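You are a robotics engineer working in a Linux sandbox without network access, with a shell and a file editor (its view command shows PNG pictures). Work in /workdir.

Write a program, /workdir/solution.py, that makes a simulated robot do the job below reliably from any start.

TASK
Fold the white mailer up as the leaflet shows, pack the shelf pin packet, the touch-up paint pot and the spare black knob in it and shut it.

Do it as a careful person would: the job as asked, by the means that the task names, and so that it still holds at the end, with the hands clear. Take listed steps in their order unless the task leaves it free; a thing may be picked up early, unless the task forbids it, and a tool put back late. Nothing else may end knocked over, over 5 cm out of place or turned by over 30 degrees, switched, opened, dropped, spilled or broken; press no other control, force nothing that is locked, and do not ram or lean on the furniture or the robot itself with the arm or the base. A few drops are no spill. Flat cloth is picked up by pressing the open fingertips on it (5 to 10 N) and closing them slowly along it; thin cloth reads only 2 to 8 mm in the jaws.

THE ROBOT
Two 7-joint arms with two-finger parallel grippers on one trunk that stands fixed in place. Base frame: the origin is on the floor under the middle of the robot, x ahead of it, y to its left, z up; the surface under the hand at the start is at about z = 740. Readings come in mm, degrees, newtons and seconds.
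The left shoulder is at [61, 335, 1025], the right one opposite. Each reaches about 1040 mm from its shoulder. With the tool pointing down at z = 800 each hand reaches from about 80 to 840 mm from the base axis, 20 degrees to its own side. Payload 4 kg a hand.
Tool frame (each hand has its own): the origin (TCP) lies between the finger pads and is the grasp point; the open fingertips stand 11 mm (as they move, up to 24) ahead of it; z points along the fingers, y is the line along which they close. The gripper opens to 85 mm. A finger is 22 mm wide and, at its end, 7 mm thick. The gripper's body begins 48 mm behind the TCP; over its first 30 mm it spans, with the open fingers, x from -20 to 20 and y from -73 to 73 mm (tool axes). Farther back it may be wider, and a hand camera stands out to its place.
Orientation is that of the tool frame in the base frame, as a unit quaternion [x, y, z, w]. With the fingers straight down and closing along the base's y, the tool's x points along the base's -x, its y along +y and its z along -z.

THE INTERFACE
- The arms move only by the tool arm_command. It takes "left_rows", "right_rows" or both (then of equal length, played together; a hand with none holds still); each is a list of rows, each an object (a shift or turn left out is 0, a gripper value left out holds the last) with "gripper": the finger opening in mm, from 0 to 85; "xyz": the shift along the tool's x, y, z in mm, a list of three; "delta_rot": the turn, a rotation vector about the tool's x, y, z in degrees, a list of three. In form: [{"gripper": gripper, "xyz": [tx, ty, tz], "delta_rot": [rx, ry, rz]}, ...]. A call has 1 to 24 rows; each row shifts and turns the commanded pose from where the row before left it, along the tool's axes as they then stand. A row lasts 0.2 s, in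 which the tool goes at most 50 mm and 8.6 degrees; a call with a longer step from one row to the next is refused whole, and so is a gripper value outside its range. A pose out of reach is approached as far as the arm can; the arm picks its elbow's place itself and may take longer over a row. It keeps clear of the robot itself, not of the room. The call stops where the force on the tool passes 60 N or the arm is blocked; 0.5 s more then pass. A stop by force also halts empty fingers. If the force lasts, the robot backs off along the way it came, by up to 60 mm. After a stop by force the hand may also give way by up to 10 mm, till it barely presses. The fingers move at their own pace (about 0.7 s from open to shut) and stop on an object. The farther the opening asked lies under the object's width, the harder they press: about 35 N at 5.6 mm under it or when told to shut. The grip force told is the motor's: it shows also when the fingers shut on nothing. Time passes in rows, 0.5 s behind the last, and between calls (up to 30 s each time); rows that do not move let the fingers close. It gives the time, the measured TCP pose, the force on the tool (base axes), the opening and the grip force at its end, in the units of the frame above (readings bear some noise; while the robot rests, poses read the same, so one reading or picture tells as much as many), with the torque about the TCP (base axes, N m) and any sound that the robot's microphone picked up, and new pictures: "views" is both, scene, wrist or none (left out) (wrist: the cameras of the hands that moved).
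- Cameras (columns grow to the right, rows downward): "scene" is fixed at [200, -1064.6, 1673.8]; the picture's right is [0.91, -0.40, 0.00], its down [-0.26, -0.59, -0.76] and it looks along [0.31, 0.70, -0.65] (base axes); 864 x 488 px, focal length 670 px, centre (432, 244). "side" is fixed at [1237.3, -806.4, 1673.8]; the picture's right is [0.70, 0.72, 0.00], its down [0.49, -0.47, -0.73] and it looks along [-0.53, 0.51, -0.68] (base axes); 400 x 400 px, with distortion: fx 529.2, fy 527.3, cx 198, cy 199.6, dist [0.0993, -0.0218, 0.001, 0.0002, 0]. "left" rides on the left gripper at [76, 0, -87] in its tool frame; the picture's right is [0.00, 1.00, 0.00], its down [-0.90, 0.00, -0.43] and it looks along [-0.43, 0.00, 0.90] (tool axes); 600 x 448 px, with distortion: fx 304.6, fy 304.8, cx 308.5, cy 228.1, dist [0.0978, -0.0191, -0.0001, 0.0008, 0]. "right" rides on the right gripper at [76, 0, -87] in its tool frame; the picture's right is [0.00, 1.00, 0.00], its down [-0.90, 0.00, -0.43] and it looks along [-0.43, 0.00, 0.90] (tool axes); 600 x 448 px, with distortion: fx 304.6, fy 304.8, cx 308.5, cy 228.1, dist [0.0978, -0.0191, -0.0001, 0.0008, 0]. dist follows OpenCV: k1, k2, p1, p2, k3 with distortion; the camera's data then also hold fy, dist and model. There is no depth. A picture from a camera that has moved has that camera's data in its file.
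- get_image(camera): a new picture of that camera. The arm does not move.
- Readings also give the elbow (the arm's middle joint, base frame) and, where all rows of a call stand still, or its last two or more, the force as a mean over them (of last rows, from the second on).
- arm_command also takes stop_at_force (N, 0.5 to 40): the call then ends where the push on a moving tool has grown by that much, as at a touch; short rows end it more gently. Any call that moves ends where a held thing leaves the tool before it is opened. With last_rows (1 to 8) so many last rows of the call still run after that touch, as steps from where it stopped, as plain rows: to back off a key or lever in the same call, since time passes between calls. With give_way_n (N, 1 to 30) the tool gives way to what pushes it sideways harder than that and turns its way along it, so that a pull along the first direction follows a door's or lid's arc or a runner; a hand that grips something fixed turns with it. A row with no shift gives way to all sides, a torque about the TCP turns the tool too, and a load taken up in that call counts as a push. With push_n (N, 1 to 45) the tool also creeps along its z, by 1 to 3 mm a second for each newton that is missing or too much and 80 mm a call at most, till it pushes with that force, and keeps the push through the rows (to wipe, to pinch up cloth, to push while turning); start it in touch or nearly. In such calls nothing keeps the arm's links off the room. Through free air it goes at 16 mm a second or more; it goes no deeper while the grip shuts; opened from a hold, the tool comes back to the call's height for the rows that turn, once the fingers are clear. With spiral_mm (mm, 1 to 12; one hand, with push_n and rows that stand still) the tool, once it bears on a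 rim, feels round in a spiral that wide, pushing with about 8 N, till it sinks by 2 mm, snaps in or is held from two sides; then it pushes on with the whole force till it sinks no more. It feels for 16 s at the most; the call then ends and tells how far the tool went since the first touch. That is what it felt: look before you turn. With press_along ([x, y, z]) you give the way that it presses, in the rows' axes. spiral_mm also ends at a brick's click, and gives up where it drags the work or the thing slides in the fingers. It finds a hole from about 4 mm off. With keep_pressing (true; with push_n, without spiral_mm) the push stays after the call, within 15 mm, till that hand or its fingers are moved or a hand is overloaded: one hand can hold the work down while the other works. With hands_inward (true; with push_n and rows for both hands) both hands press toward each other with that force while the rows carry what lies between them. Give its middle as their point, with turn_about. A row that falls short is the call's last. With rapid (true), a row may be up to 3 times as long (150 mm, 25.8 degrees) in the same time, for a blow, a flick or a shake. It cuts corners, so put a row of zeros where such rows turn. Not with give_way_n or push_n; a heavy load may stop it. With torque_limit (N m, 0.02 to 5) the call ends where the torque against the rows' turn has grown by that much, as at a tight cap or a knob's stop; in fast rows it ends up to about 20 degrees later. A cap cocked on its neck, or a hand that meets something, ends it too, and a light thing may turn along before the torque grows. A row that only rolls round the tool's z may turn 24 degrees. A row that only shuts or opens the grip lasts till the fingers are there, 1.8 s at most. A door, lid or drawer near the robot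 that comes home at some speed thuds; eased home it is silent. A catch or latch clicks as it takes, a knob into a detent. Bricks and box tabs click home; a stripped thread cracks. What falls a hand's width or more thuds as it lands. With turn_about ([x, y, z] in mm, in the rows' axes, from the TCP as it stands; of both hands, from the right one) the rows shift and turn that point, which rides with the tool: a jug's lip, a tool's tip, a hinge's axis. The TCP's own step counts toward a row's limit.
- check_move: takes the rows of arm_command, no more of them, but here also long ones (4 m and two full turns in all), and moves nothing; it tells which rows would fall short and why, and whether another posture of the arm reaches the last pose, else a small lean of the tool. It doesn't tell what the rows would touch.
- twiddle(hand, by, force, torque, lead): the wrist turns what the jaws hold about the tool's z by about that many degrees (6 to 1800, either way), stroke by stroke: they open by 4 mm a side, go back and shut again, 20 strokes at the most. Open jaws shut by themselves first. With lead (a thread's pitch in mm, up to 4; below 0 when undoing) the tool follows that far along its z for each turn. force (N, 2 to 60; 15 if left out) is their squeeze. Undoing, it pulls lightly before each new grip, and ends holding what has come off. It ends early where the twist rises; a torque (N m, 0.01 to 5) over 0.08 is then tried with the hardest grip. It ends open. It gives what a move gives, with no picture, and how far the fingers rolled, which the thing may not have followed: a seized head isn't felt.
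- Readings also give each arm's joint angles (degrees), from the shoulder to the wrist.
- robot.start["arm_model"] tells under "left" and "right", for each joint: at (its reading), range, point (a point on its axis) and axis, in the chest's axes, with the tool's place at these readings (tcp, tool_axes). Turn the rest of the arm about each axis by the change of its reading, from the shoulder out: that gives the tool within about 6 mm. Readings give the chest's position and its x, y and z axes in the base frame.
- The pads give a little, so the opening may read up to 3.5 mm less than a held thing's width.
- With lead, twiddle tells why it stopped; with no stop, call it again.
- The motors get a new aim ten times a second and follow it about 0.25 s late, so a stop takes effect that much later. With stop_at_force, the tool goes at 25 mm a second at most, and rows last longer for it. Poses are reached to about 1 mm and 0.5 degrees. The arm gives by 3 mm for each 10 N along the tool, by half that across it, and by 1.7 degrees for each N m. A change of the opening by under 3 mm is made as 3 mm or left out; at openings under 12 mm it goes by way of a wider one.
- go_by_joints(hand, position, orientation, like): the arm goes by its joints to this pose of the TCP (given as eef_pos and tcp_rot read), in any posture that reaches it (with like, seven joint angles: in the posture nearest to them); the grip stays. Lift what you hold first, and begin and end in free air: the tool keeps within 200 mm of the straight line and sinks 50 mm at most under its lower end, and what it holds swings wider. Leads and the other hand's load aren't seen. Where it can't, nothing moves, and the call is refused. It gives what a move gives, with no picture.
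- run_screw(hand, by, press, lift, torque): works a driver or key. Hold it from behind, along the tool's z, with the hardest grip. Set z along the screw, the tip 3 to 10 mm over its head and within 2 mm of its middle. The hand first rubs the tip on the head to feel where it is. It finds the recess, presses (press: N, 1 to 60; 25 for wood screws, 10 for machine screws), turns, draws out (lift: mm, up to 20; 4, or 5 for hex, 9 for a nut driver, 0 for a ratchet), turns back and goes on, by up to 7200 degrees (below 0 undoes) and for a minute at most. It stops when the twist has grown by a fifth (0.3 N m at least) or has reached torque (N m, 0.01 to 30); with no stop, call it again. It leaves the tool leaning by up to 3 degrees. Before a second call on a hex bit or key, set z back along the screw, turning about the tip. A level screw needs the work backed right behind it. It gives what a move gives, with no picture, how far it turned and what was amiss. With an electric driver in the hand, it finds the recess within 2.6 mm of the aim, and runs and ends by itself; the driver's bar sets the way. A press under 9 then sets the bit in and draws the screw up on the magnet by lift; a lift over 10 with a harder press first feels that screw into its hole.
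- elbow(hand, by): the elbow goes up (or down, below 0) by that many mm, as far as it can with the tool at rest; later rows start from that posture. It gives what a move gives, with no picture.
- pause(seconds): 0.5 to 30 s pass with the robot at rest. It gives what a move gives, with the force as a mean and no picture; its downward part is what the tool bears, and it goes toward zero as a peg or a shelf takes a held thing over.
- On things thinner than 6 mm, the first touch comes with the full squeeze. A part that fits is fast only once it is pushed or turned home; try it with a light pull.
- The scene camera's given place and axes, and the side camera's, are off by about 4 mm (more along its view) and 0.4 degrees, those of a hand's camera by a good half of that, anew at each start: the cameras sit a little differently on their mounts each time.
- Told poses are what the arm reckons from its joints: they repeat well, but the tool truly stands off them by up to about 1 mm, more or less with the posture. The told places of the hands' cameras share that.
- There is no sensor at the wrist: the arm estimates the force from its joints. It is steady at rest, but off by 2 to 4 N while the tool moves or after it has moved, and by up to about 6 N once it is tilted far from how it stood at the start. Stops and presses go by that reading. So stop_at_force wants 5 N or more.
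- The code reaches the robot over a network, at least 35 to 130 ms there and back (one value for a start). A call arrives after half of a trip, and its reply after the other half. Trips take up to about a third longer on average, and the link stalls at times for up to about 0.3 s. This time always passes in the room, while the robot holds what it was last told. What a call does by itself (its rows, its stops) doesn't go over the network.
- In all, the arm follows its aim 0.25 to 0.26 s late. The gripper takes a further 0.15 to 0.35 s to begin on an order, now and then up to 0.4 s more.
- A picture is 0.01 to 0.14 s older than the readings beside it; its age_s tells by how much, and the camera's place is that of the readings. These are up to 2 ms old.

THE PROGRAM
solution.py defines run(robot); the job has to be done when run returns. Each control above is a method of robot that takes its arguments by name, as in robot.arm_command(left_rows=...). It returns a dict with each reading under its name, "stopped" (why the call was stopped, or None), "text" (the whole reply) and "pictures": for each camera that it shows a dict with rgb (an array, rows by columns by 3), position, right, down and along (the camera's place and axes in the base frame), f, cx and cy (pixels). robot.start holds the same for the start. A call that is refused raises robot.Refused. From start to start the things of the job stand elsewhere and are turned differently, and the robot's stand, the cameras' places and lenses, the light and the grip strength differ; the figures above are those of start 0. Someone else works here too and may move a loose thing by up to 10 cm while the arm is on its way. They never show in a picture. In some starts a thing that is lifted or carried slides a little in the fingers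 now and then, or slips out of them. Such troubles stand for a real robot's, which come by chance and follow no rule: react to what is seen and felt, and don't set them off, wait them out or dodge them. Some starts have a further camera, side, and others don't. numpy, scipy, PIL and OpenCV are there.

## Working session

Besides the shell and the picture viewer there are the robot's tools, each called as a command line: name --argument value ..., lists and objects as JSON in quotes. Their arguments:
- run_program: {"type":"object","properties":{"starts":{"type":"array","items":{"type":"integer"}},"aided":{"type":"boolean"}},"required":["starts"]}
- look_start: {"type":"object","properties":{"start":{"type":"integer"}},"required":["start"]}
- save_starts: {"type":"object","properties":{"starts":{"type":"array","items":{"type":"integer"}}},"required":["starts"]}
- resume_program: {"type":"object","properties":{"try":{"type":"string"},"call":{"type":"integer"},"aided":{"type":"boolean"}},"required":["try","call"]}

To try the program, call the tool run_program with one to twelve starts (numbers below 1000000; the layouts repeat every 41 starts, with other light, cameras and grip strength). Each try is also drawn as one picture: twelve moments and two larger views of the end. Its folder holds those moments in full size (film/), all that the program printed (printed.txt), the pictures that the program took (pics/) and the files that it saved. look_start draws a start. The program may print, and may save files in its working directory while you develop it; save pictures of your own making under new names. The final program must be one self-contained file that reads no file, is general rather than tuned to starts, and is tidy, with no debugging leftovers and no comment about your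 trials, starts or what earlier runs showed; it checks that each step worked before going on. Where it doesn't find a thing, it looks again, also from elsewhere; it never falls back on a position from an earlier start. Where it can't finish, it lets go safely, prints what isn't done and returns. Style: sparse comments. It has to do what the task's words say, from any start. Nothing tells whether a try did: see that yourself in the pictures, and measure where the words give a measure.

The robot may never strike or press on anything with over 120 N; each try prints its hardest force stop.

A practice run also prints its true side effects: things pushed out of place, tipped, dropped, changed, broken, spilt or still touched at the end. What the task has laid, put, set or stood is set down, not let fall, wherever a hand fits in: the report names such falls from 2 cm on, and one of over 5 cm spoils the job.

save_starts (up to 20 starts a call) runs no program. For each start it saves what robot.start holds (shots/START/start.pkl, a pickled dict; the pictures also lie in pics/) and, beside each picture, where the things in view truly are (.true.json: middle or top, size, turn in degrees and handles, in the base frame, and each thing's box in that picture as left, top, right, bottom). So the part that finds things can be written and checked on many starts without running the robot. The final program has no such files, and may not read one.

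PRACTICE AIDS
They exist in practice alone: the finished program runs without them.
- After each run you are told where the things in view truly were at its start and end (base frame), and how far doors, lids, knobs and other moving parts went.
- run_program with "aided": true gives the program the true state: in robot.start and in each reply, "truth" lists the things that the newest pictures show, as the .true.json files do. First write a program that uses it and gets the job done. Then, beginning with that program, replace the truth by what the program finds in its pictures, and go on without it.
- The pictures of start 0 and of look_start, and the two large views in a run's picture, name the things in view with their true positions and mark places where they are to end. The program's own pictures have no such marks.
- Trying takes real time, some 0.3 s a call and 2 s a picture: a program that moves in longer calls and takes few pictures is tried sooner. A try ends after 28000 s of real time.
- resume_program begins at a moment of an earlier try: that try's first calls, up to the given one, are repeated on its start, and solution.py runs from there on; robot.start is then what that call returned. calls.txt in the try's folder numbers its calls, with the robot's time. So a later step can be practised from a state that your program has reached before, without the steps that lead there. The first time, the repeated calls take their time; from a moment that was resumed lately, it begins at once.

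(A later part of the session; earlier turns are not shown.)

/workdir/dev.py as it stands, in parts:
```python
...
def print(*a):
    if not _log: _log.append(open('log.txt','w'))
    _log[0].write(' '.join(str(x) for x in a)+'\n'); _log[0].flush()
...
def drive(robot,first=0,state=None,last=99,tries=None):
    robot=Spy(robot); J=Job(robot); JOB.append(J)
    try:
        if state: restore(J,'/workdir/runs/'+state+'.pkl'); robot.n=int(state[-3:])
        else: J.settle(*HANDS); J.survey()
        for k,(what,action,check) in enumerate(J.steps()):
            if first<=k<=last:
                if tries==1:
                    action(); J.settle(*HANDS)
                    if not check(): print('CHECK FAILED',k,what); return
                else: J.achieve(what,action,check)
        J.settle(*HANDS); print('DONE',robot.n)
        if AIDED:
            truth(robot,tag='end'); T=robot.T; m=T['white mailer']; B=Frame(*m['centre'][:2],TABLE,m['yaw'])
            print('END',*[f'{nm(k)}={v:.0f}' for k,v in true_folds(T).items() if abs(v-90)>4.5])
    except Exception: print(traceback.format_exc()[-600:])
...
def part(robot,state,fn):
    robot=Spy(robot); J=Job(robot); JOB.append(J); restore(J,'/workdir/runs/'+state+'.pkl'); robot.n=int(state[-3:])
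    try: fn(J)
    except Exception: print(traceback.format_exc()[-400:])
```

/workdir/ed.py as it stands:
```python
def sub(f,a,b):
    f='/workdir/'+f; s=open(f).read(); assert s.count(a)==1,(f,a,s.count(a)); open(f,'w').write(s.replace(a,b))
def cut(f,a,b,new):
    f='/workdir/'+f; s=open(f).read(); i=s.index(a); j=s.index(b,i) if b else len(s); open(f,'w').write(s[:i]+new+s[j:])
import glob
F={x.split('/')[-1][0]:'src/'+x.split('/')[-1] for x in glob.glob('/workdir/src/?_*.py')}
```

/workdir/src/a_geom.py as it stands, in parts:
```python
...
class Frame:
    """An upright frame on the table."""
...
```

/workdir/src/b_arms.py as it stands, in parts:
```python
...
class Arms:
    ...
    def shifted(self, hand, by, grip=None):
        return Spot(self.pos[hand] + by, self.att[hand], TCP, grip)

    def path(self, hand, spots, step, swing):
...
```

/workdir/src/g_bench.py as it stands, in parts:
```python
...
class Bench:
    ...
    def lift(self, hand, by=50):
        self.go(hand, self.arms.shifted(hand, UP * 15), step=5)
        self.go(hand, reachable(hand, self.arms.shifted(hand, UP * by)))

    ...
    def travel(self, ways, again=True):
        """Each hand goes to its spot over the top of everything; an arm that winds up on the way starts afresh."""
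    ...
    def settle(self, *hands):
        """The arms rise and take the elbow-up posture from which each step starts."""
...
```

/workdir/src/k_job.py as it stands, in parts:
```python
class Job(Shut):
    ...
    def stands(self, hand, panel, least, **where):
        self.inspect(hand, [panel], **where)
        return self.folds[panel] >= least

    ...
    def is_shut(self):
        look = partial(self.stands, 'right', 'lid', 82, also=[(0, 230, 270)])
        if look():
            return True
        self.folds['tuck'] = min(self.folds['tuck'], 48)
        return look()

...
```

View /workdir/tmp/m.png

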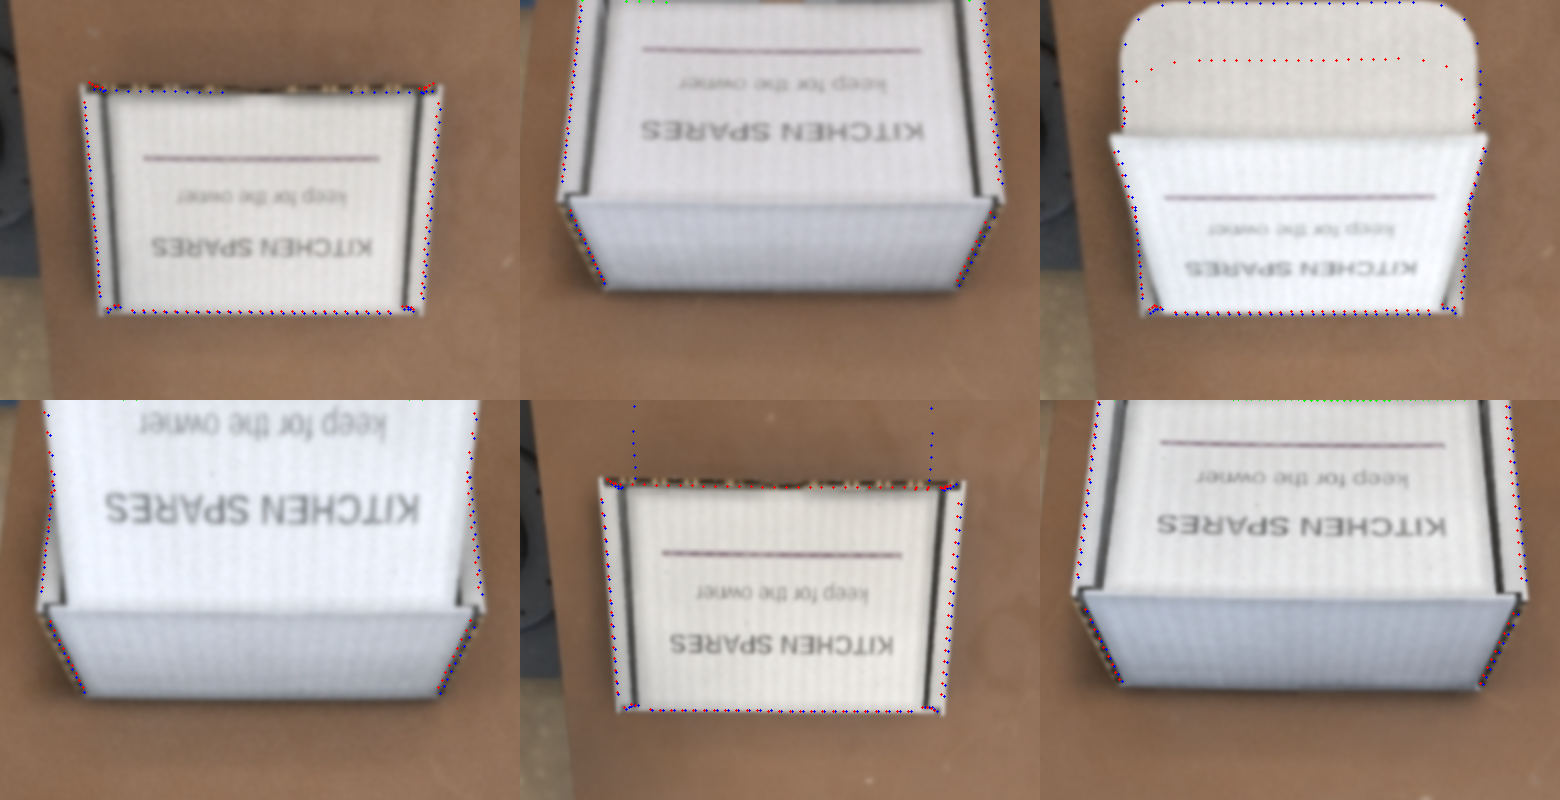

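```bash
cd /workdir && ./R - <<'E'
from ed import *
sub(F['k'],"(0, 230, 270)","(0, 150, 330)")
E
cat > solution.py <<'E'
import sys; sys.path.insert(0,'/workdir'); import dev
from dev import *
def run(robot):
    dev.AIDED=1
    def f(J):
        J.box=Frame(J.box.origin[0],-80,740,180)
        J.go('right', J.arms.shifted('right', -30 * EY), J.arms.shifted('right', vec(0, -90, 90)), step=15)
        for z in (74,66,57):
            J.settle(*HANDS); J.folds.update(lid=90,tuck=90); print(J.stands('right','lid',82,also=[(0,150,330)]))
            J.settle(*HANDS); S=J.box.spot; J.travel({'left':S([0, -40, 110], aim(180), grip=SHUT)})
            J.go('left', S([0, -40, z], aim(180)), step=5); J.lift('left',100)
        J.settle(*HANDS); J.folds.update(lid=90,tuck=90); print(J.is_shut())
    dev.part(robot,'085_start2/state_359',f)
E
grep -c . runs/091_start2/calls.txt; sed -n 396,400p runs/091_start2/calls.txt; head -3 runs/091_start2/calls.txt
```

```text
428
396 935.8 s arm_command
397 935.9 s get_image
398 937.4 s arm_command
399 937.5 s get_image
400 940.4 s arm_command
1 1.0 s arm_command
2 9.0 s go_by_joints
3 17.2 s go_by_joints
```

resume_program --try "091_start2" --call 397 --aided true

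```text
start 2: the program ran to its end; ended at 1064 s after 60 calls; force stops 0; side effects: none; picture: runs/092_start2/film.png
truly, at the start (base frame, mm): white mailer middle [562.0, -134.0, 741.0], turned -174.0 degrees; shelf pin packet middle [538.0, 90.0, 750.0], turned -59.0 degrees; white mailer inside top [562.0, -138.0, 743.0], turned -174.0 degrees; touch-up paint pot middle [400.0, 88.0, 755.0], turned 150.0 degrees; spare black knob middle [443.0, 25.0, 752.0], turned -95.0 degrees; white mailer right back ear middle [462.0, -230.0, 741.0], turned to 0.0 degrees (shut 90.0, open 0.0); white mailer back wall middle [571.0, -220.0, 741.0], turned to -0.0 degrees (shut 90.0, open 0.0); white mailer right lid wing middle [483.0, -315.0, 741.0], turned to 0.0 degrees (shut 90.0, open 0.0); white mailer right outer wall middle [445.0, -147.0, 741.0], turned to -0.0 degrees (shut 90.0, open 0.0); white mailer right wall top middle [412.0, -150.0, 741.0], turned to 0.0 degrees (shut 90.0, open 0.0); white mailer lid middle [581.0, -303.0, 741.0], turned to -0.0 degrees (shut 90.0, open 0.0); white mailer right inner wall middle [380.0, -154.0, 741.0], turned to 0.0 degrees (shut 90.0, open 0.0); white mailer right front ear middle [444.0, -62.0, 741.0], turned to -0.0 degrees (shut 90.0, open 0.0); white mailer tuck flap middle [589.0, -384.0, 741.0], turned to -0.0 degrees (shut 90.0, open 0.0); white mailer left back ear middle [680.0, -206.0, 741.0], turned to 0.0 degrees (shut 90.0, open 0.0); white mailer front wall middle [553.0, -49.0, 741.0], turned to 0.0 degrees (shut 90.0, open 0.0)
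truly, at the end (base frame, mm): white mailer middle [472.0, -76.0, 741.0], turned -180.0 degrees; shelf pin packet middle [469.0, -103.0, 753.0], turned -90.0 degrees; white mailer inside top [472.0, -80.0, 743.0], turned -180.0 degrees; touch-up paint pot middle [497.0, -56.0, 758.0], turned 150.0 degrees; spare black knob middle [441.0, -56.0, 755.0], turned -97.0 degrees; white mailer lid middle [472.0, -77.0, 798.0], turned to 91.4 degrees (shut 90.0, open 0.0); white mailer right wall top middle [387.0, -77.0, 801.0], turned to 80.9 degrees (shut 90.0, open 0.0); white mailer left wall top middle [557.0, -76.0, 800.0], turned to 90.7 degrees (shut 90.0, open 0.0); white mailer back wall middle [472.0, -132.0, 771.0], turned to 91.0 degrees (shut 90.0, open 0.0); white mailer right lid wing middle [396.0, -77.0, 777.0], turned to 92.4 degrees (shut 90.0, open 0.0); white mailer left lid wing middle [548.0, -77.0, 777.0], turned to 91.8 degrees (shut 90.0, open 0.0); white mailer right inner wall middle [391.0, -77.0, 773.0], turned to 98.3 degrees (shut 90.0, open 0.0); white mailer left inner wall middle [553.0, -76.0, 771.0], turned to 88.6 degrees (shut 90.0, open 0.0); white mailer right outer wall middle [383.0, -77.0, 771.0], turned to 89.6 degrees (shut 90.0, open 0.0); white mailer left outer wall middle [561.0, -76.0, 771.0], turned to 89.5 degrees (shut 90.0, open 0.0); white mailer tuck flap middle [472.0, -23.0, 770.0], turned to 88.1 degrees (shut 90.0, open 0.0)
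truly, parts that move: white mailer right back ear turns from 90 (shut) to 0 (open) degrees: 0 at the start, 0 to 0 on the way, 0 at the end; white mailer back wall turns from 90 (shut) to 0 (open) degrees: -0 at the start, -0 to 91.3 on the way, 91 at the end; white mailer right lid wing turns from 90 (shut) to 0 (open) degrees: 0 at the start, 0 to 92.5 on the way, 92.4 at the end; white mailer right outer wall turns from 90 (shut) to 0 (open) degrees: -0 at the start, -0 to 89.6 on the way, 89.6 at the end; white mailer right wall top turns from 90 (shut) to 0 (open) degrees: 0 at the start, 0 to 80.9 on the way, 80.9 at the end; white mailer lid turns from 90 (shut) to 0 (open) degrees: -0 at the start, -0.4 to 91.4 on the way, 91.4 at the end; white mailer right inner wall turns from 90 (shut) to 0 (open) degrees: 0 at the start, 0 to 98.4 on the way, 98.3 at the end; white mailer right front ear turns from 90 (shut) to 0 (open) degrees: -0 at the start, -0 to -0 on the way, -0 at the end
```

```bash
cd /workdir && ./L | cut -c1-200
```

```text
#371 stands 471,-74,-180 q0.97 lid=78 | err [-1.   1.8  0.1] bw=91 Liw=89 Llidwing=92 Low=90 Lwt=91 lid=76 Riw=98 Rlidwing=92 Row=90 Rwt=81 tuck=101
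False
#387 stands 471,-75,-180 q0.96 lid=83 | err [-0.8  1.5  0.2] lid=82 tuck=96
True
#403 stands 471,-75,-180 q0.96 lid=88 | err [-1.   0.8  0.1] lid=87 tuck=92
True
#419 stands 471,-75,-180 q0.93 lid=90 | err [-1.   0.7  0.1] lid=91 tuck=88
True
```

```bash
cd /workdir && ./R - <<'E'
from ed import *
sub(F['k'],"'lid', 82,","'lid', 86,")
sub('dev.py',"if abs(v-90)>4.5])","if abs(v-90)>4.5 and k!='tuck'])")
E
./D; OMP_NUM_THREADS=1 ./R fake.py | tail -20
```

```text
0 settles 24 
13 settles 24 
15 settles 24 
21 settles 24 
22 settles 24 
28 settles 24 
3 settles 24 
  8 s9 j7 left pick/travel [  60.8   49.4    6.2   50.2   -8.4   42.8 -174.2] 0
8 settles 21 
7 settles 24 
12 settles 21 
```

run_program --starts '[6,9,15,22,8,11]' --aided true

```text
start 6: the program ran to its end; ended at 1128 s after 492 calls; force stops 0; side effects: none; picture: runs/093_start6/film.png
truly, at the start (base frame, mm): white mailer middle [552.0, -84.0, 741.0], turned 173.0 degrees; shelf pin packet middle [526.0, 176.0, 750.0], turned -22.0 degrees; white mailer inside top [551.0, -88.0, 743.0], turned 173.0 degrees; touch-up paint pot middle [442.0, 155.0, 755.0], turned -156.0 degrees; spare black knob middle [522.0, 96.0, 752.0], turned -137.0 degrees; white mailer back wall middle [541.0, -170.0, 742.0], turned to 0.2 degrees (shut 90.0, open 0.0); white mailer lid middle [531.0, -254.0, 742.0], turned to 0.3 degrees (shut 90.0, open 0.0); white mailer right back ear middle [433.0, -155.0, 742.0], turned to -0.0 degrees (shut 90.0, open 0.0); white mailer right lid wing middle [433.0, -243.0, 742.0], turned to -0.0 degrees (shut 90.0, open 0.0); white mailer right outer wall middle [435.0, -70.0, 742.0], turned to 0.0 degrees (shut 90.0, open 0.0); white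 mailer left back ear middle [651.0, -182.0, 742.0], turned to -0.0 degrees (shut 90.0, open 0.0); white mailer left lid wing middle [629.0, -266.0, 742.0], turned to -0.0 degrees (shut 90.0, open 0.0); white mailer tuck flap middle [521.0, -334.0, 743.0], turned to 0.1 degrees (shut 90.0, open 0.0); white mailer right wall top middle [402.0, -66.0, 742.0], turned to -0.0 degrees (shut 90.0, open 0.0); white mailer left outer wall middle [669.0, -99.0, 741.0], turned to -0.0 degrees (shut 90.0, open 0.0); white mailer right inner wall middle [370.0, -62.0, 742.0], turned to -0.0 degrees (shut 90.0, open 0.0)
truly, at the end (base frame, mm): white mailer middle [469.0, -72.0, 741.0], turned -180.0 degrees; shelf pin packet middle [463.0, -98.0, 753.0], turned 0.0 degrees; white mailer inside top [469.0, -76.0, 743.0], turned -180.0 degrees; touch-up paint pot middle [493.0, -53.0, 758.0], turned -155.0 degrees; spare black knob middle [440.0, -53.0, 755.0], turned -136.0 degrees; green cloth middle [526.0, -549.0, 741.0], its own corners [[365.0, -739.0, 741.0], [670.0, -737.0, 741.0], [676.0, -372.0, 741.0], [372.0, -374.0, 741.0]], 100% lying open; stain bottle middle [543.0, -797.0, 773.0], turned -90.0 degrees; roller sleeve middle [625.0, -797.0, 778.0], turned 90.0 degrees; filler tub middle [455.0, -797.0, 761.0], turned -90.0 degrees
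truly, parts that move: white mailer back wall turns from 90 (shut) to 0 (open) degrees: 0.2 at the start, -0.2 to 148 on the way, 91 at the end; white mailer lid turns from 90 (shut) to 0 (open) degrees: 0.3 at the start, -4.1 to 91.4 on the way, 91.4 at the end; white mailer right back ear turns from 90 (shut) to 0 (open) degrees: -0 at the start, -27.8 to 168 on the way, 89.6 at the end; white mailer right lid wing turns from 90 (shut) to 0 (open) degrees: -0 at the start, -15.9 to 165 on the way, 97.1 at the end; white mailer right outer wall turns from 90 (shut) to 0 (open) degrees: 0 at the start, -0.3 to 90.5 on the way, 89.5 at the end; white mailer left back ear turns from 90 (shut) to 0 (open) degrees: -0 at the start, -13.1 to 155.7 on the way, 89.5 at the end; white mailer left lid wing turns from 90 (shut) to 0 (open) degrees: -0 at the start, -16 to 158.8 on the way, 93.3 at the end; white mailer tuck flap turns from 90 (shut) to 0 (open) degrees: 0.1 at the start, -1.4 to 108.1 on the way, 88.2 at the end

start 9: the program ran to its end; ended at 1126 s after 474 calls; force stops 0; side effects: none; picture: runs/093_start9/film.png
truly, at the start (base frame, mm): white mailer middle [491.0, -149.0, 741.0], turned -42.0 degrees; shelf pin packet middle [715.0, 117.0, 750.0], turned 156.0 degrees; white mailer inside top [494.0, -146.0, 743.0], turned -42.0 degrees; touch-up paint pot middle [397.0, 147.0, 755.0], turned -122.0 degrees; spare black knob middle [460.0, 99.0, 752.0], turned 7.0 degrees; white mailer front wall middle [433.0, -212.0, 741.0], turned to 0.0 degrees (shut 90.0, open 0.0); white mailer left lid wing middle [534.0, 44.0, 741.0], turned to 0.0 degrees (shut 90.0, open 0.0); white mailer left front ear middle [353.0,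 -137.0, 741.0], turned to -0.0 degrees (shut 90.0, open 0.0); white mailer right front ear middle [515.0, -286.0, 741.0], turned to -0.0 degrees (shut 90.0, open 0.0); white mailer left outer wall middle [404.0, -69.0, 741.0], turned to -0.0 degrees (shut 90.0, open 0.0); white mailer left back ear middle [467.0, -13.0, 741.0], turned to 0.0 degrees (shut 90.0, open 0.0); white mailer left wall top middle [380.0, -47.0, 741.0], turned to -0.0 degrees (shut 90.0, open 0.0); white mailer tuck flap middle [661.0, 36.0, 741.0], turned to -0.0 degrees (shut 90.0, open 0.0); white mailer right outer wall middle [578.0, -229.0, 741.0], turned to -0.0 degrees (shut 90.0, open 0.0); white mailer back wall middle [549.0, -86.0, 741.0], turned to -0.0 degrees (shut 90.0, open 0.0); white mailer left inner wall middle [356.0, -25.0, 741.0], turned to 0.0 degrees (shut 90.0, open 0.0)
truly, at the end (base frame, mm): white mailer middle [474.0, -77.0, 741.0], turned -180.0 degrees; shelf pin packet middle [471.0, -103.0, 753.0], turned 90.0 degrees; white mailer inside top [474.0, -81.0, 743.0], turned -180.0 degrees; touch-up paint pot middle [500.0, -56.0, 758.0], turned -122.0 degrees; spare black knob middle [449.0, -58.0, 755.0], turned 8.0 degrees; green cloth middle [526.0, -599.0, 741.0], its own corners [[365.0, -789.0, 741.0], [670.0, -787.0, 741.0], [677.0, -422.0, 741.0], [371.0, -424.0, 741.0]], 100% lying open
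truly, parts that move: white mailer front wall turns from 90 (shut) to 0 (open) degrees: 0 at the start, 0 to 150.4 on the way, 89.5 at the end; white mailer left lid wing turns from 90 (shut) to 0 (open) degrees: 0 at the start, -15.6 to 160.4 on the way, 93.9 at the end; white mailer left front ear turns from 90 (shut) to 0 (open) degrees: -0 at the start, -42.9 to 160.2 on the way, 89.5 at the end; white mailer right front ear turns from 90 (shut) to 0 (open) degrees: -0 at the start, -42.9 to 163.4 on the way, 89.6 at the end; white mailer left outer wall turns from 90 (shut) to 0 (open) degrees: -0 at the start, -0.1 to 90.6 on the way, 89.5 at the end; white mailer left back ear turns from 90 (shut) to 0 (open) degrees: 0 at the start, -13.5 to 155 on the way, 89.5 at the end; white mailer left wall top turns from 90 (shut) to 0 (open) degrees: -0 at the start, -0 to 98.3 on the way, 91.2 at the end; white mailer tuck flap turns from 90 (shut) to 0 (open) degrees: -0 at the start, -0.2 to 110.5 on the way, 88 at the end

start 15: the program ran to its end; ended at 1094 s after 467 calls; force stops 0; side effects: none; picture: runs/093_start15/film.png
truly, at the start (base frame, mm): white mailer middle [604.0, -167.0, 741.0], turned -22.0 degrees; shelf pin packet middle [481.0, 112.0, 750.0], turned 40.0 degrees; white mailer inside top [605.0, -163.0, 743.0], turned -22.0 degrees; touch-up paint pot middle [748.0, 147.0, 755.0], turned 157.0 degrees; spare black knob middle [582.0, 145.0, 752.0], turned 88.0 degrees; white mailer left front ear middle [470.0, -203.0, 741.0], turned to -0.0 degrees (shut 90.0, open 0.0); white mailer left outer wall middle [495.0, -122.0, 741.0], turned to -0.0 degrees (shut 90.0, open 0.0); white mailer front wall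 middle [571.0, -246.0, 741.0], turned to 0.0 degrees (shut 90.0, open 0.0); white mailer left wall top middle [464.0, -109.0, 741.0], turned to -0.0 degrees (shut 90.0, open 0.0); white mailer left inner wall middle [434.0, -97.0, 741.0], turned to -0.0 degrees (shut 90.0, open 0.0); white mailer left back ear middle [534.0, -47.0, 741.0], turned to 0.0 degrees (shut 90.0, open 0.0); white mailer back wall middle [636.0, -87.0, 741.0], turned to -0.0 degrees (shut 90.0, open 0.0); white mailer right front ear middle [673.0, -287.0, 741.0], turned to -0.0 degrees (shut 90.0, open 0.0); white mailer right outer wall middle [713.0, -212.0, 741.0], turned to -0.0 degrees (shut 90.0, open 0.0); white mailer left lid wing middle [578.0, 29.0, 741.0], turned to 0.0 degrees (shut 90.0, open 0.0); white mailer right back ear middle [737.0, -131.0, 741.0], turned to 0.0 degrees (shut 90.0, open 0.0)
truly, at the end (base frame, mm): white mailer middle [560.0, 1.0, 741.0], turned 180.0 degrees; shelf pin packet middle [556.0, -25.0, 753.0], turned -2.0 degrees; white mailer inside top [560.0, -3.0, 743.0], turned 180.0 degrees; touch-up paint pot middle [584.0, 23.0, 758.0], turned 6.0 degrees; spare black knob middle [531.0, 22.0, 755.0], turned 87.0 degrees; green cloth middle [626.0, -599.0, 741.0], its own corners [[465.0, -789.0, 741.0], [770.0, -788.0, 741.0], [776.0, -423.0, 741.0], [471.0, -424.0, 741.0]], 100% lying open
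truly, parts that move: white mailer left front ear turns from 90 (shut) to 0 (open) degrees: -0 at the start, -40.1 to 160.3 on the way, 89.5 at the end; white mailer left outer wall turns from 90 (shut) to 0 (open) degrees: -0 at the start, -0.1 to 90.6 on the way, 89.5 at the end; white mailer front wall turns from 90 (shut) to 0 (open) degrees: 0 at the start, 0 to 149.8 on the way, 89.4 at the end; white mailer left wall top turns from 90 (shut) to 0 (open) degrees: -0 at the start, -0 to 98.4 on the way, 90 at the end; white mailer left inner wall turns from 90 (shut) to 0 (open) degrees: -0 at the start, -0 to 109.6 on the way, 89.3 at the end; white mailer left back ear turns from 90 (shut) to 0 (open) degrees: 0 at the start, -18.4 to 154.9 on the way, 89.5 at the end; white mailer back wall turns from 90 (shut) to 0 (open) degrees: -0 at the start, -0.1 to 150.2 on the way, 91 at the end; white mailer right front ear turns from 90 (shut) to 0 (open) degrees: -0 at the start, -40.1 to 159.5 on the way, 89.5 at the end

start 22: the program ran to its end; ended at 1105 s after 454 calls; force stops 0; side effects: none; picture: runs/093_start22/film.png
truly, at the start (base frame, mm): white mailer middle [536.0, -253.0, 741.0], turned 42.0 degrees; shelf pin packet middle [567.0, 62.0, 750.0], turned 27.0 degrees; white mailer inside top [533.0, -250.0, 743.0], turned 42.0 degrees; touch-up paint pot middle [443.0, 77.0, 755.0], turned -66.0 degrees; spare black knob middle [685.0, -21.0, 752.0], turned 101.0 degrees; white mailer left front ear middle [510.0, -390.0, 741.0], turned to -0.0 degrees (shut 90.0, open 0.0); white mailer left outer wall middle [447.0, -332.0, 741.0], turned to -0.0 degrees (shut 90.0, open 0.0); white mailer left wall top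 middle [423.0, -353.0, 741.0], turned to 0.0 degrees (shut 90.0, open 0.0); white mailer front wall middle [593.0, -318.0, 741.0], turned to 0.0 degrees (shut 90.0, open 0.0); white mailer left inner wall middle [399.0, -375.0, 741.0], turned to 0.0 degrees (shut 90.0, open 0.0); white mailer left back ear middle [397.0, -263.0, 741.0], turned to 0.0 degrees (shut 90.0, open 0.0); white mailer right lid wing middle [496.0, -60.0, 741.0], turned to 0.0 degrees (shut 90.0, open 0.0); white mailer right front ear middle [674.0, -244.0, 741.0], turned to -0.0 degrees (shut 90.0, open 0.0); white mailer back wall middle [479.0, -189.0, 741.0], turned to -0.0 degrees (shut 90.0, open 0.0); green cloth middle [526.0, -649.0, 741.0], its own corners [[365.0, -839.0, 741.0], [670.0, -837.0, 741.0], [677.0, -472.0, 741.0], [371.0, -474.0, 741.0]], 100% lying open; white mailer tuck flap middle [369.0, -65.0, 741.0], turned to -0.0 degrees (shut 90.0, open 0.0)
truly, at the end (base frame, mm): white mailer middle [465.0, -77.0, 741.0], turned 180.0 degrees; shelf pin packet middle [462.0, -103.0, 753.0], turned -1.0 degrees; white mailer inside top [465.0, -81.0, 743.0], turned 180.0 degrees; touch-up paint pot middle [493.0, -58.0, 758.0], turned -66.0 degrees; spare black knob middle [437.0, -55.0, 755.0], turned 100.0 degrees; green cloth middle [526.0, -649.0, 741.0], its own corners [[365.0, -839.0, 741.0], [670.0, -837.0, 741.0], [677.0, -472.0, 741.0], [371.0, -474.0, 741.0]], 100% lying open
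truly, parts that move: white mailer left front ear turns from 90 (shut) to 0 (open) degrees: -0 at the start, -41.2 to 158.6 on the way, 89.5 at the end; white mailer left outer wall turns from 90 (shut) to 0 (open) degrees: -0 at the start, -0 to 90.6 on the way, 89.5 at the end; white mailer left wall top turns from 90 (shut) to 0 (open) degrees: 0 at the start, 0 to 97.6 on the way, 90.9 at the end; white mailer front wall turns from 90 (shut) to 0 (open) degrees: 0 at the start, 0 to 150 on the way, 89.5 at the end; white mailer left inner wall turns from 90 (shut) to 0 (open) degrees: 0 at the start, 0 to 110.3 on the way, 88.4 at the end; white mailer left back ear turns from 90 (shut) to 0 (open) degrees: 0 at the start, -39.6 to 158.3 on the way, 89.5 at the end; white mailer right lid wing turns from 90 (shut) to 0 (open) degrees: 0 at the start, -15.3 to 167.9 on the way, 98.9 at the end; white mailer right front ear turns from 90 (shut) to 0 (open) degrees: -0 at the start, -41.2 to 156 on the way, 89.5 at the end

start 8: the program ran to its end; ended at 530 s after 218 calls; force stops 0; side effects: spares box left side is still touched; spares box left inner is still touched; picture: runs/093_start8/film.png
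truly, at the start (base frame, mm): white mailer middle [659.0, -74.0, 741.0], turned 146.0 degrees; shelf pin packet middle [665.0, 178.0, 750.0], turned -28.0 degrees; white mailer inside top [657.0, -77.0, 743.0], turned 146.0 degrees; touch-up paint pot middle [465.0, 183.0, 755.0], turned 16.0 degrees; spare black knob middle [742.0, 176.0, 752.0], turned -45.0 degrees; white mailer right lid wing middle [482.0, -162.0, 741.0], turned to 0.0 degrees (shut 90.0, open 0.0); white mailer lid middle [565.0, -216.0, 741.0], turned to -0.0 degrees (shut 90.0, open 0.0); white mailer tuck flap middle [520.0, -283.0, 741.0], turned to -0.0 degrees (shut 90.0, open 0.0); white mailer back wall middle [611.0, -146.0, 741.0], turned to -0.0 degrees (shut 90.0, open 0.0); white mailer right back ear middle [521.0, -84.0, 741.0], turned to 0.0 degrees (shut 90.0, open 0.0); white mailer left lid wing middle [647.0, -271.0, 741.0], turned to 0.0 degrees (shut 90.0, open 0.0); white mailer left back ear middle [704.0, -205.0, 741.0], turned to 0.0 degrees (shut 90.0, open 0.0); white mailer right outer wall middle [561.0, -8.0, 741.0], turned to -0.0 degrees (shut 90.0, open 0.0); white mailer right wall top middle [533.0, 10.0, 741.0], turned to 0.0 degrees (shut 90.0, open 0.0); white mailer right inner wall middle [506.0, 28.0, 741.0], turned to 0.0 degrees (shut 90.0, open 0.0); white mailer left outer wall middle [757.0, -139.0, 741.0], turned to -0.0 degrees (shut 90.0, open 0.0)
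truly, at the end (base frame, mm): white mailer middle [441.0, 60.0, 1072.0], turned 90.0 degrees; shelf pin packet middle [665.0, 178.0, 750.0], turned -28.0 degrees; white mailer inside top [437.0, 60.0, 1073.0], turned 90.0 degrees; touch-up paint pot middle [465.0, 183.0, 755.0], turned 16.0 degrees; spare black knob middle [742.0, 176.0, 752.0], turned -45.0 degrees; white mailer left inner wall middle [438.0, -22.0, 1104.0], turned to 110.6 degrees (shut 90.0, open 0.0); white mailer left outer wall middle [438.0, -28.0, 1102.0], turned to 90.0 degrees (shut 90.0, open 0.0); white mailer left wall top middle [435.0, -25.0, 1132.0], turned to 69.5 degrees (shut 90.0, open 0.0); white mailer left front ear middle [469.0, -25.0, 1102.0], turned to 89.6 degrees (shut 90.0, open 0.0); white mailer left back ear middle [403.0, -25.0, 1100.0], turned to 89.6 degrees (shut 90.0, open 0.0); white mailer front wall middle [494.0, 60.0, 1106.0], turned to 91.4 degrees (shut 90.0, open 0.0); white mailer back wall middle [378.0, 60.0, 1095.0], turned to 82.6 degrees (shut 90.0, open 0.0); white mailer left lid wing middle [358.0, -39.0, 1178.0], turned to -2.1 degrees (shut 90.0, open 0.0); white mailer lid middle [359.0, 60.0, 1178.0], turned to -0.2 degrees (shut 90.0, open 0.0); white mailer right inner wall middle [440.0, 243.0, 1071.0], turned to 0.6 degrees (shut 90.0, open 0.0); white mailer tuck flap middle [341.0, 60.0, 1256.0], turned to 0.8 degrees (shut 90.0, open 0.0)
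truly, parts that move: white mailer right lid wing turns from 90 (shut) to 0 (open) degrees: 0 at the start, 0 to 0.6 on the way, 0 at the end; white mailer lid turns from 90 (shut) to 0 (open) degrees: -0 at the start, -5.8 to 9.8 on the way, -0.2 at the end; white mailer tuck flap turns from 90 (shut) to 0 (open) degrees: -0 at the start, -0 to 2.8 on the way, 0.8 at the end; white mailer back wall turns from 90 (shut) to 0 (open) degrees: -0 at the start, -0 to 154.5 on the way, 82.6 at the end; white mailer right back ear turns from 90 (shut) to 0 (open) degrees: 0 at the start, -53.1 to 0.6 on the way, -27.1 at the end; white mailer left lid wing turns from 90 (shut) to 0 (open) degrees: 0 at the start, -15.2 to 0.7 on the way, -2.1 at the end; white mailer left back ear turns from 90 (shut) to 0 (open) degrees: 0 at the start, -53.1 to 158.9 on the way, 89.6 at the end; white mailer right outer wall turns from 90 (shut) to 0 (open) degrees: -0 at the start, -0.8 to 12.6 on the way, -0.8 at the end

start 11: the program ran to its end; ended at 689 s after 293 calls; force stops 0; side effects: none; picture: runs/093_start11/film.png
truly, at the start (base frame, mm): white mailer middle [497.0, -114.0, 741.0], turned -82.0 degrees; shelf pin packet middle [713.0, 190.0, 750.0], turned 58.0 degrees; white mailer inside top [501.0, -113.0, 743.0], turned -82.0 degrees; touch-up paint pot middle [641.0, 102.0, 755.0], turned -179.0 degrees; spare black knob middle [583.0, 137.0, 752.0], turned -2.0 degrees; white mailer right outer wall middle [513.0, -230.0, 741.0], turned to -0.0 degrees (shut 90.0, open 0.0); white mailer right back ear middle [596.0, -211.0, 741.0], turned to 0.0 degrees (shut 90.0, open 0.0); white mailer right wall top middle [517.0, -263.0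, 741.0], turned to 0.0 degrees (shut 90.0, open 0.0); white mailer back wall middle [583.0, -102.0, 741.0], turned to -0.0 degrees (shut 90.0, open 0.0); white mailer right front ear middle [428.0, -234.0, 741.0], turned to -0.0 degrees (shut 90.0, open 0.0); white mailer front wall middle [412.0, -125.0, 741.0], turned to 0.0 degrees (shut 90.0, open 0.0); white mailer right inner wall middle [521.0, -295.0, 741.0], turned to 0.0 degrees (shut 90.0, open 0.0); white mailer right lid wing middle [680.0, -189.0, 741.0], turned to 0.0 degrees (shut 90.0, open 0.0); white mailer lid middle [666.0, -91.0, 741.0], turned to -0.0 degrees (shut 90.0, open 0.0); white mailer left outer wall middle [481.0, 3.0, 741.0], turned to -0.0 degrees (shut 90.0, open 0.0); white mailer left back ear middle [566.0, 7.0, 741.0], turned to 0.0 degrees (shut 90.0, open 0.0)
truly, at the end (base frame, mm): white mailer middle [497.0, -143.0, 741.0], turned 92.0 degrees; shelf pin packet middle [713.0, 190.0, 750.0], turned 58.0 degrees; white mailer inside top [493.0, -143.0, 743.0], turned 92.0 degrees; touch-up paint pot middle [641.0, 102.0, 755.0], turned -179.0 degrees; spare black knob middle [583.0, 137.0, 752.0], turned -2.0 degrees; white mailer tuck flap middle [466.0, -144.0, 931.0], turned to 1.0 degrees (shut 90.0, open 0.0); white mailer lid middle [445.0, -144.0, 853.0], turned to 23.3 degrees (shut 90.0, open 0.0); white mailer left lid wing middle [461.0, -238.0, 850.0], turned to 37.2 degrees (shut 90.0, open 0.0); white mailer right lid wing middle [443.0, -46.0, 854.0], turned to 0.4 degrees (shut 90.0, open 0.0); white mailer back wall middle [436.0, -145.0, 771.0], turned to 81.4 degrees (shut 90.0, open 0.0); white mailer left back ear middle [463.0, -230.0, 773.0],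 turned to 86.1 degrees (shut 90.0, open 0.0); white mailer left front ear middle [537.0, -227.0, 774.0], turned to 88.0 degrees (shut 90.0, open 0.0); white mailer front wall middle [559.0, -141.0, 770.0], turned to 78.4 degrees (shut 90.0, open 0.0); white mailer right back ear middle [427.0, -36.0, 769.0], turned to -12.5 degrees (shut 90.0, open 0.0); white mailer right front ear middle [555.0, -31.0, 769.0], turned to 0.1 degrees (shut 90.0, open 0.0); white mailer left outer wall middle [501.0, -261.0, 742.0], turned to 0.4 degrees (shut 90.0, open 0.0)
truly, parts that move: white mailer right outer wall turns from 90 (shut) to 0 (open) degrees: -0 at the start, -0.3 to 2 on the way, 0 at the end; white mailer right back ear turns from 90 (shut) to 0 (open) degrees: 0 at the start, -27.8 to 0.5 on the way, -12.5 at the end; white mailer right wall top turns from 90 (shut) to 0 (open) degrees: 0 at the start, -0.8 to 2.2 on the way, -0.1 at the end; white mailer back wall turns from 90 (shut) to 0 (open) degrees: -0 at the start, -0.2 to 148.2 on the way, 81.4 at the end; white mailer right front ear turns from 90 (shut) to 0 (open) degrees: -0 at the start, -0 to 0.2 on the way, 0.1 at the end; white mailer front wall turns from 90 (shut) to 0 (open) degrees: 0 at the start, 0 to 132.5 on the way, 78.4 at the end; white mailer right inner wall turns from 90 (shut) to 0 (open) degrees: 0 at the start, 0 to 1 on the way, 0.4 at the end; white mailer right lid wing turns from 90 (shut) to 0 (open) degrees: 0 at the start, 0 to 0.6 on the way, 0.4 at the end
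```

```bash
cd /workdir; ./S
```

```text
== 093_start6 drags 4 changed [0, 3128, 1815, 1236]
#213 is_locked 485,-145,89 q0.85 o-=85 | err [-2.1  4.2 -0.7] bw=88 Lfe=90 Liw=88 Low=90 Lwt=91
While trying to shut the lid: the card is caught
#452 stands 468,-83,180 q0.93 lid=34 | err [-1.2  2.7 -0.2] bw=91 lid=33 tuck=55
#461 stands 468,-85,180 q0.99 lid=34 | err [-1.4  1.5 -0.2] 
DONE 490
END w+=97
== 093_start8 drags 2 changed []
#61 stands 622,-48,178 q0.90 front=15 | err [ 1.3 -0.6  0.2] fw=84
   lag #205 achieve/settle right [ 4.1 -8.5  5.5] 2 [  4  29  -9  65   2  85 -53]
#211 is_locked NOT FOUND 548,-136,90 q0.00 o-=90 | err [ 52.  -85.8   0. ] Lbe=90 Lfe=90 Liw=111 Low=90 Lwt=70 Rfe=3
#218 is_locked NOT FOUND 548,-136,90 q0.00 o-=90 | err [ 107.  -195.8    0. ] 
Traceback (most recent call last):
  File "/workdir/dev.py", line 98, in drive
    else: J.achieve(what,action,check)
          ~~~~~~~~~^^^^^^^^^^^^^^^^^^^
  File "/workdir/src/k_job.py", line 75, in achieve
    if check():
       ~~~~~^^
  File "/workdir/src/k_job.py", line 29, in is_locked
    self.inspect(hand, wall)
    ~~~~~~~~~~~~^^^^^^^^^^^^
  File "/workdir/src/g_bench.py", line 134, in inspect
    raise Failed('the mailer was not found again')
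dev.Failed: the mailer was not found again
== 093_start9 drags 6 changed [0, 2708, 1884, 1244]
DONE 472
END
== 093_start11 drags 4 changed []
#80 stands 506,-61,-179 q0.94 front=78 | err [ 0.3 -2.3  0.1] fw=78
#168 side 504,-165,91 q0.63 e--=92 e-+=92 | err [ -2.3 -30.4   0.9] bw=76 Lbe=86 Lfe=88
While trying to lock the side wall on the right: the mailer slipped
#178 is_locked 504,-133,92 q0.66 o-=0 | err [-0.4 -0.2 -0.3] fw=78 Llidwing=37
#193 side 500,-184,90 q0.62 e--=92 e-+=92 | err [ -4.4 -38.5   0.1] fw=90
While trying to lock the side wall on the right: the mailer slipped
#203 is_locked 501,-143,92 q0.72 o-=5 | err [ 0.1  0.1 -0.1] fw=78
#208 is_locked 500,-144,92 q0.77 o-=5 | err [-0.6 -1.3 -0.2] 
#222 side 501,-154,90 q0.96 e--=92 e-+=92 | err [ -0.6 -10.5   0.2] bw=79 fw=90
While trying to lock the side wall on the right: the card is not between the fingers
#238 is_locked 498,-143,93 q0.84 o-=0 | err [-0.  -0.8 -0.4] fw=78
#252 side 497,-182,90 q0.61 e--=92 e-+=92 | err [ -3.  -36.9   0.5] fw=90
While trying to lock the side wall on the right: the mailer slipped
#262 is_locked 497,-143,92 q0.83 o-=0 | err [ 0.4 -0.5 -0.2] fw=78
#277 side 499,-150,90 q0.81 e--=92 e-+=92 | err [ 0.2 -4.9 -0.1] fw=90
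While trying to lock the side wall on the right: the card is not between the fingers
#293 is_locked 496,-144,92 q0.94 o-=0 | err [-0.6 -1.  -0.1] fw=78
Traceback (most recent call last):
  File "/workdir/dev.py", line 98, in drive
    else: J.achieve(what,action,check)
          ~~~~~~~~~^^^^^^^^^^^^^^^^^^^
  File "/workdir/src/k_job.py", line 77, in achieve
    raise Failed(f'five tries to {what} did not hold')
dev.Failed: five tries to lock the side wall on the right did not hold
== 093_start15 drags 5 changed [0, 2828, 1850, 1254]
   J#24 look/travel right [ 381. -307. 1060.] [ 30.  10. -17.] [-109   23 -124  112   16   63   10]
DONE 465
END w+=95
== 093_start22 drags 5 changed [0, 2993, 1949, 1187]
DONE 452
END w+=99
```

```bash
cd /workdir && ls && wc -l src/*.py && cat B D S && ls runs 2>/dev/null | tail -20
```

```text
B
D
L
LL
M
P
R
S
__pycache__
dev.py
ed.py
fake.py
g.py
geo.py
kin.py
lib.py
maps.py
mont.py
pics
pv.py
rect.py
runs
shots
solution.py
src
start0
tab.py
tab2.py
tmp
  110 src/a_geom.py
  152 src/b_arms.py
  104 src/c_view.py
  200 src/d_mailer.py
  118 src/e_things.py
   65 src/f_route.py
  137 src/g_bench.py
  355 src/h_fold.py
  158 src/i_pack.py
   62 src/j_shut.py
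   77 src/k_job.py
   18 src/l_run.py
 1556 total
#!/bin/sh
# build the final solution
cd /workdir; cat src/[a-z]_*.py > solution.py; python -m pyflakes solution.py 2>/dev/null; wc -l solution.py
#!/bin/sh
cd /workdir; printf '%s\n' "import sys; sys.path.insert(0,'/workdir'); import dev" "def run(robot):" "    ${1:-dev.AIDED=1; dev.watch(); dev.drive(robot)}" > solution.py
#!/usr/bin/env python
import sys,glob,re,os
n=sys.argv[1] if len(sys.argv)>1 else sorted(os.listdir('/workdir/runs'))[-1][:3]
for d in sorted(glob.glob(f'/workdir/runs/{n}_*'),key=lambda d:int(d.split('start')[1])):
    L=open(d+'/log.txt').read().split('\n'); print('==',os.path.basename(d),'drags',sum('lay_out' in l for l in L),'changed',[int(l.split()[1]) for l in L if 'changed' in l])
    for l in L:
        m=re.search(r'q(\d\.\d+).*err \[(.*?)\]',l)
        if m:
            e=[abs(float(x)) for x in m[2].split()]
            odd=re.search(r'(front|back|lid|w[+-]|o[+-])=(\d+) \|',l)
            if float(m[1])<0.75 or max(e[:2])>4 or e[2]>2 or 'NOT' in l or odd and int(odd[2])<80: print(l[:170])
        elif l.strip() and not re.search(r"lock_wall \['heard: click(, click)?'\]|changed|\{'|end box",l): print(l[:200])
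085_start10
085_start15
085_start2
085_start22
085_start4
085_start6
085_start9
086_start9
087_start9
088_start15
089_start4
090_start2
091_start2
092_start2
093_start11
093_start15
093_start22
093_start6
093_start8
093_start9
```

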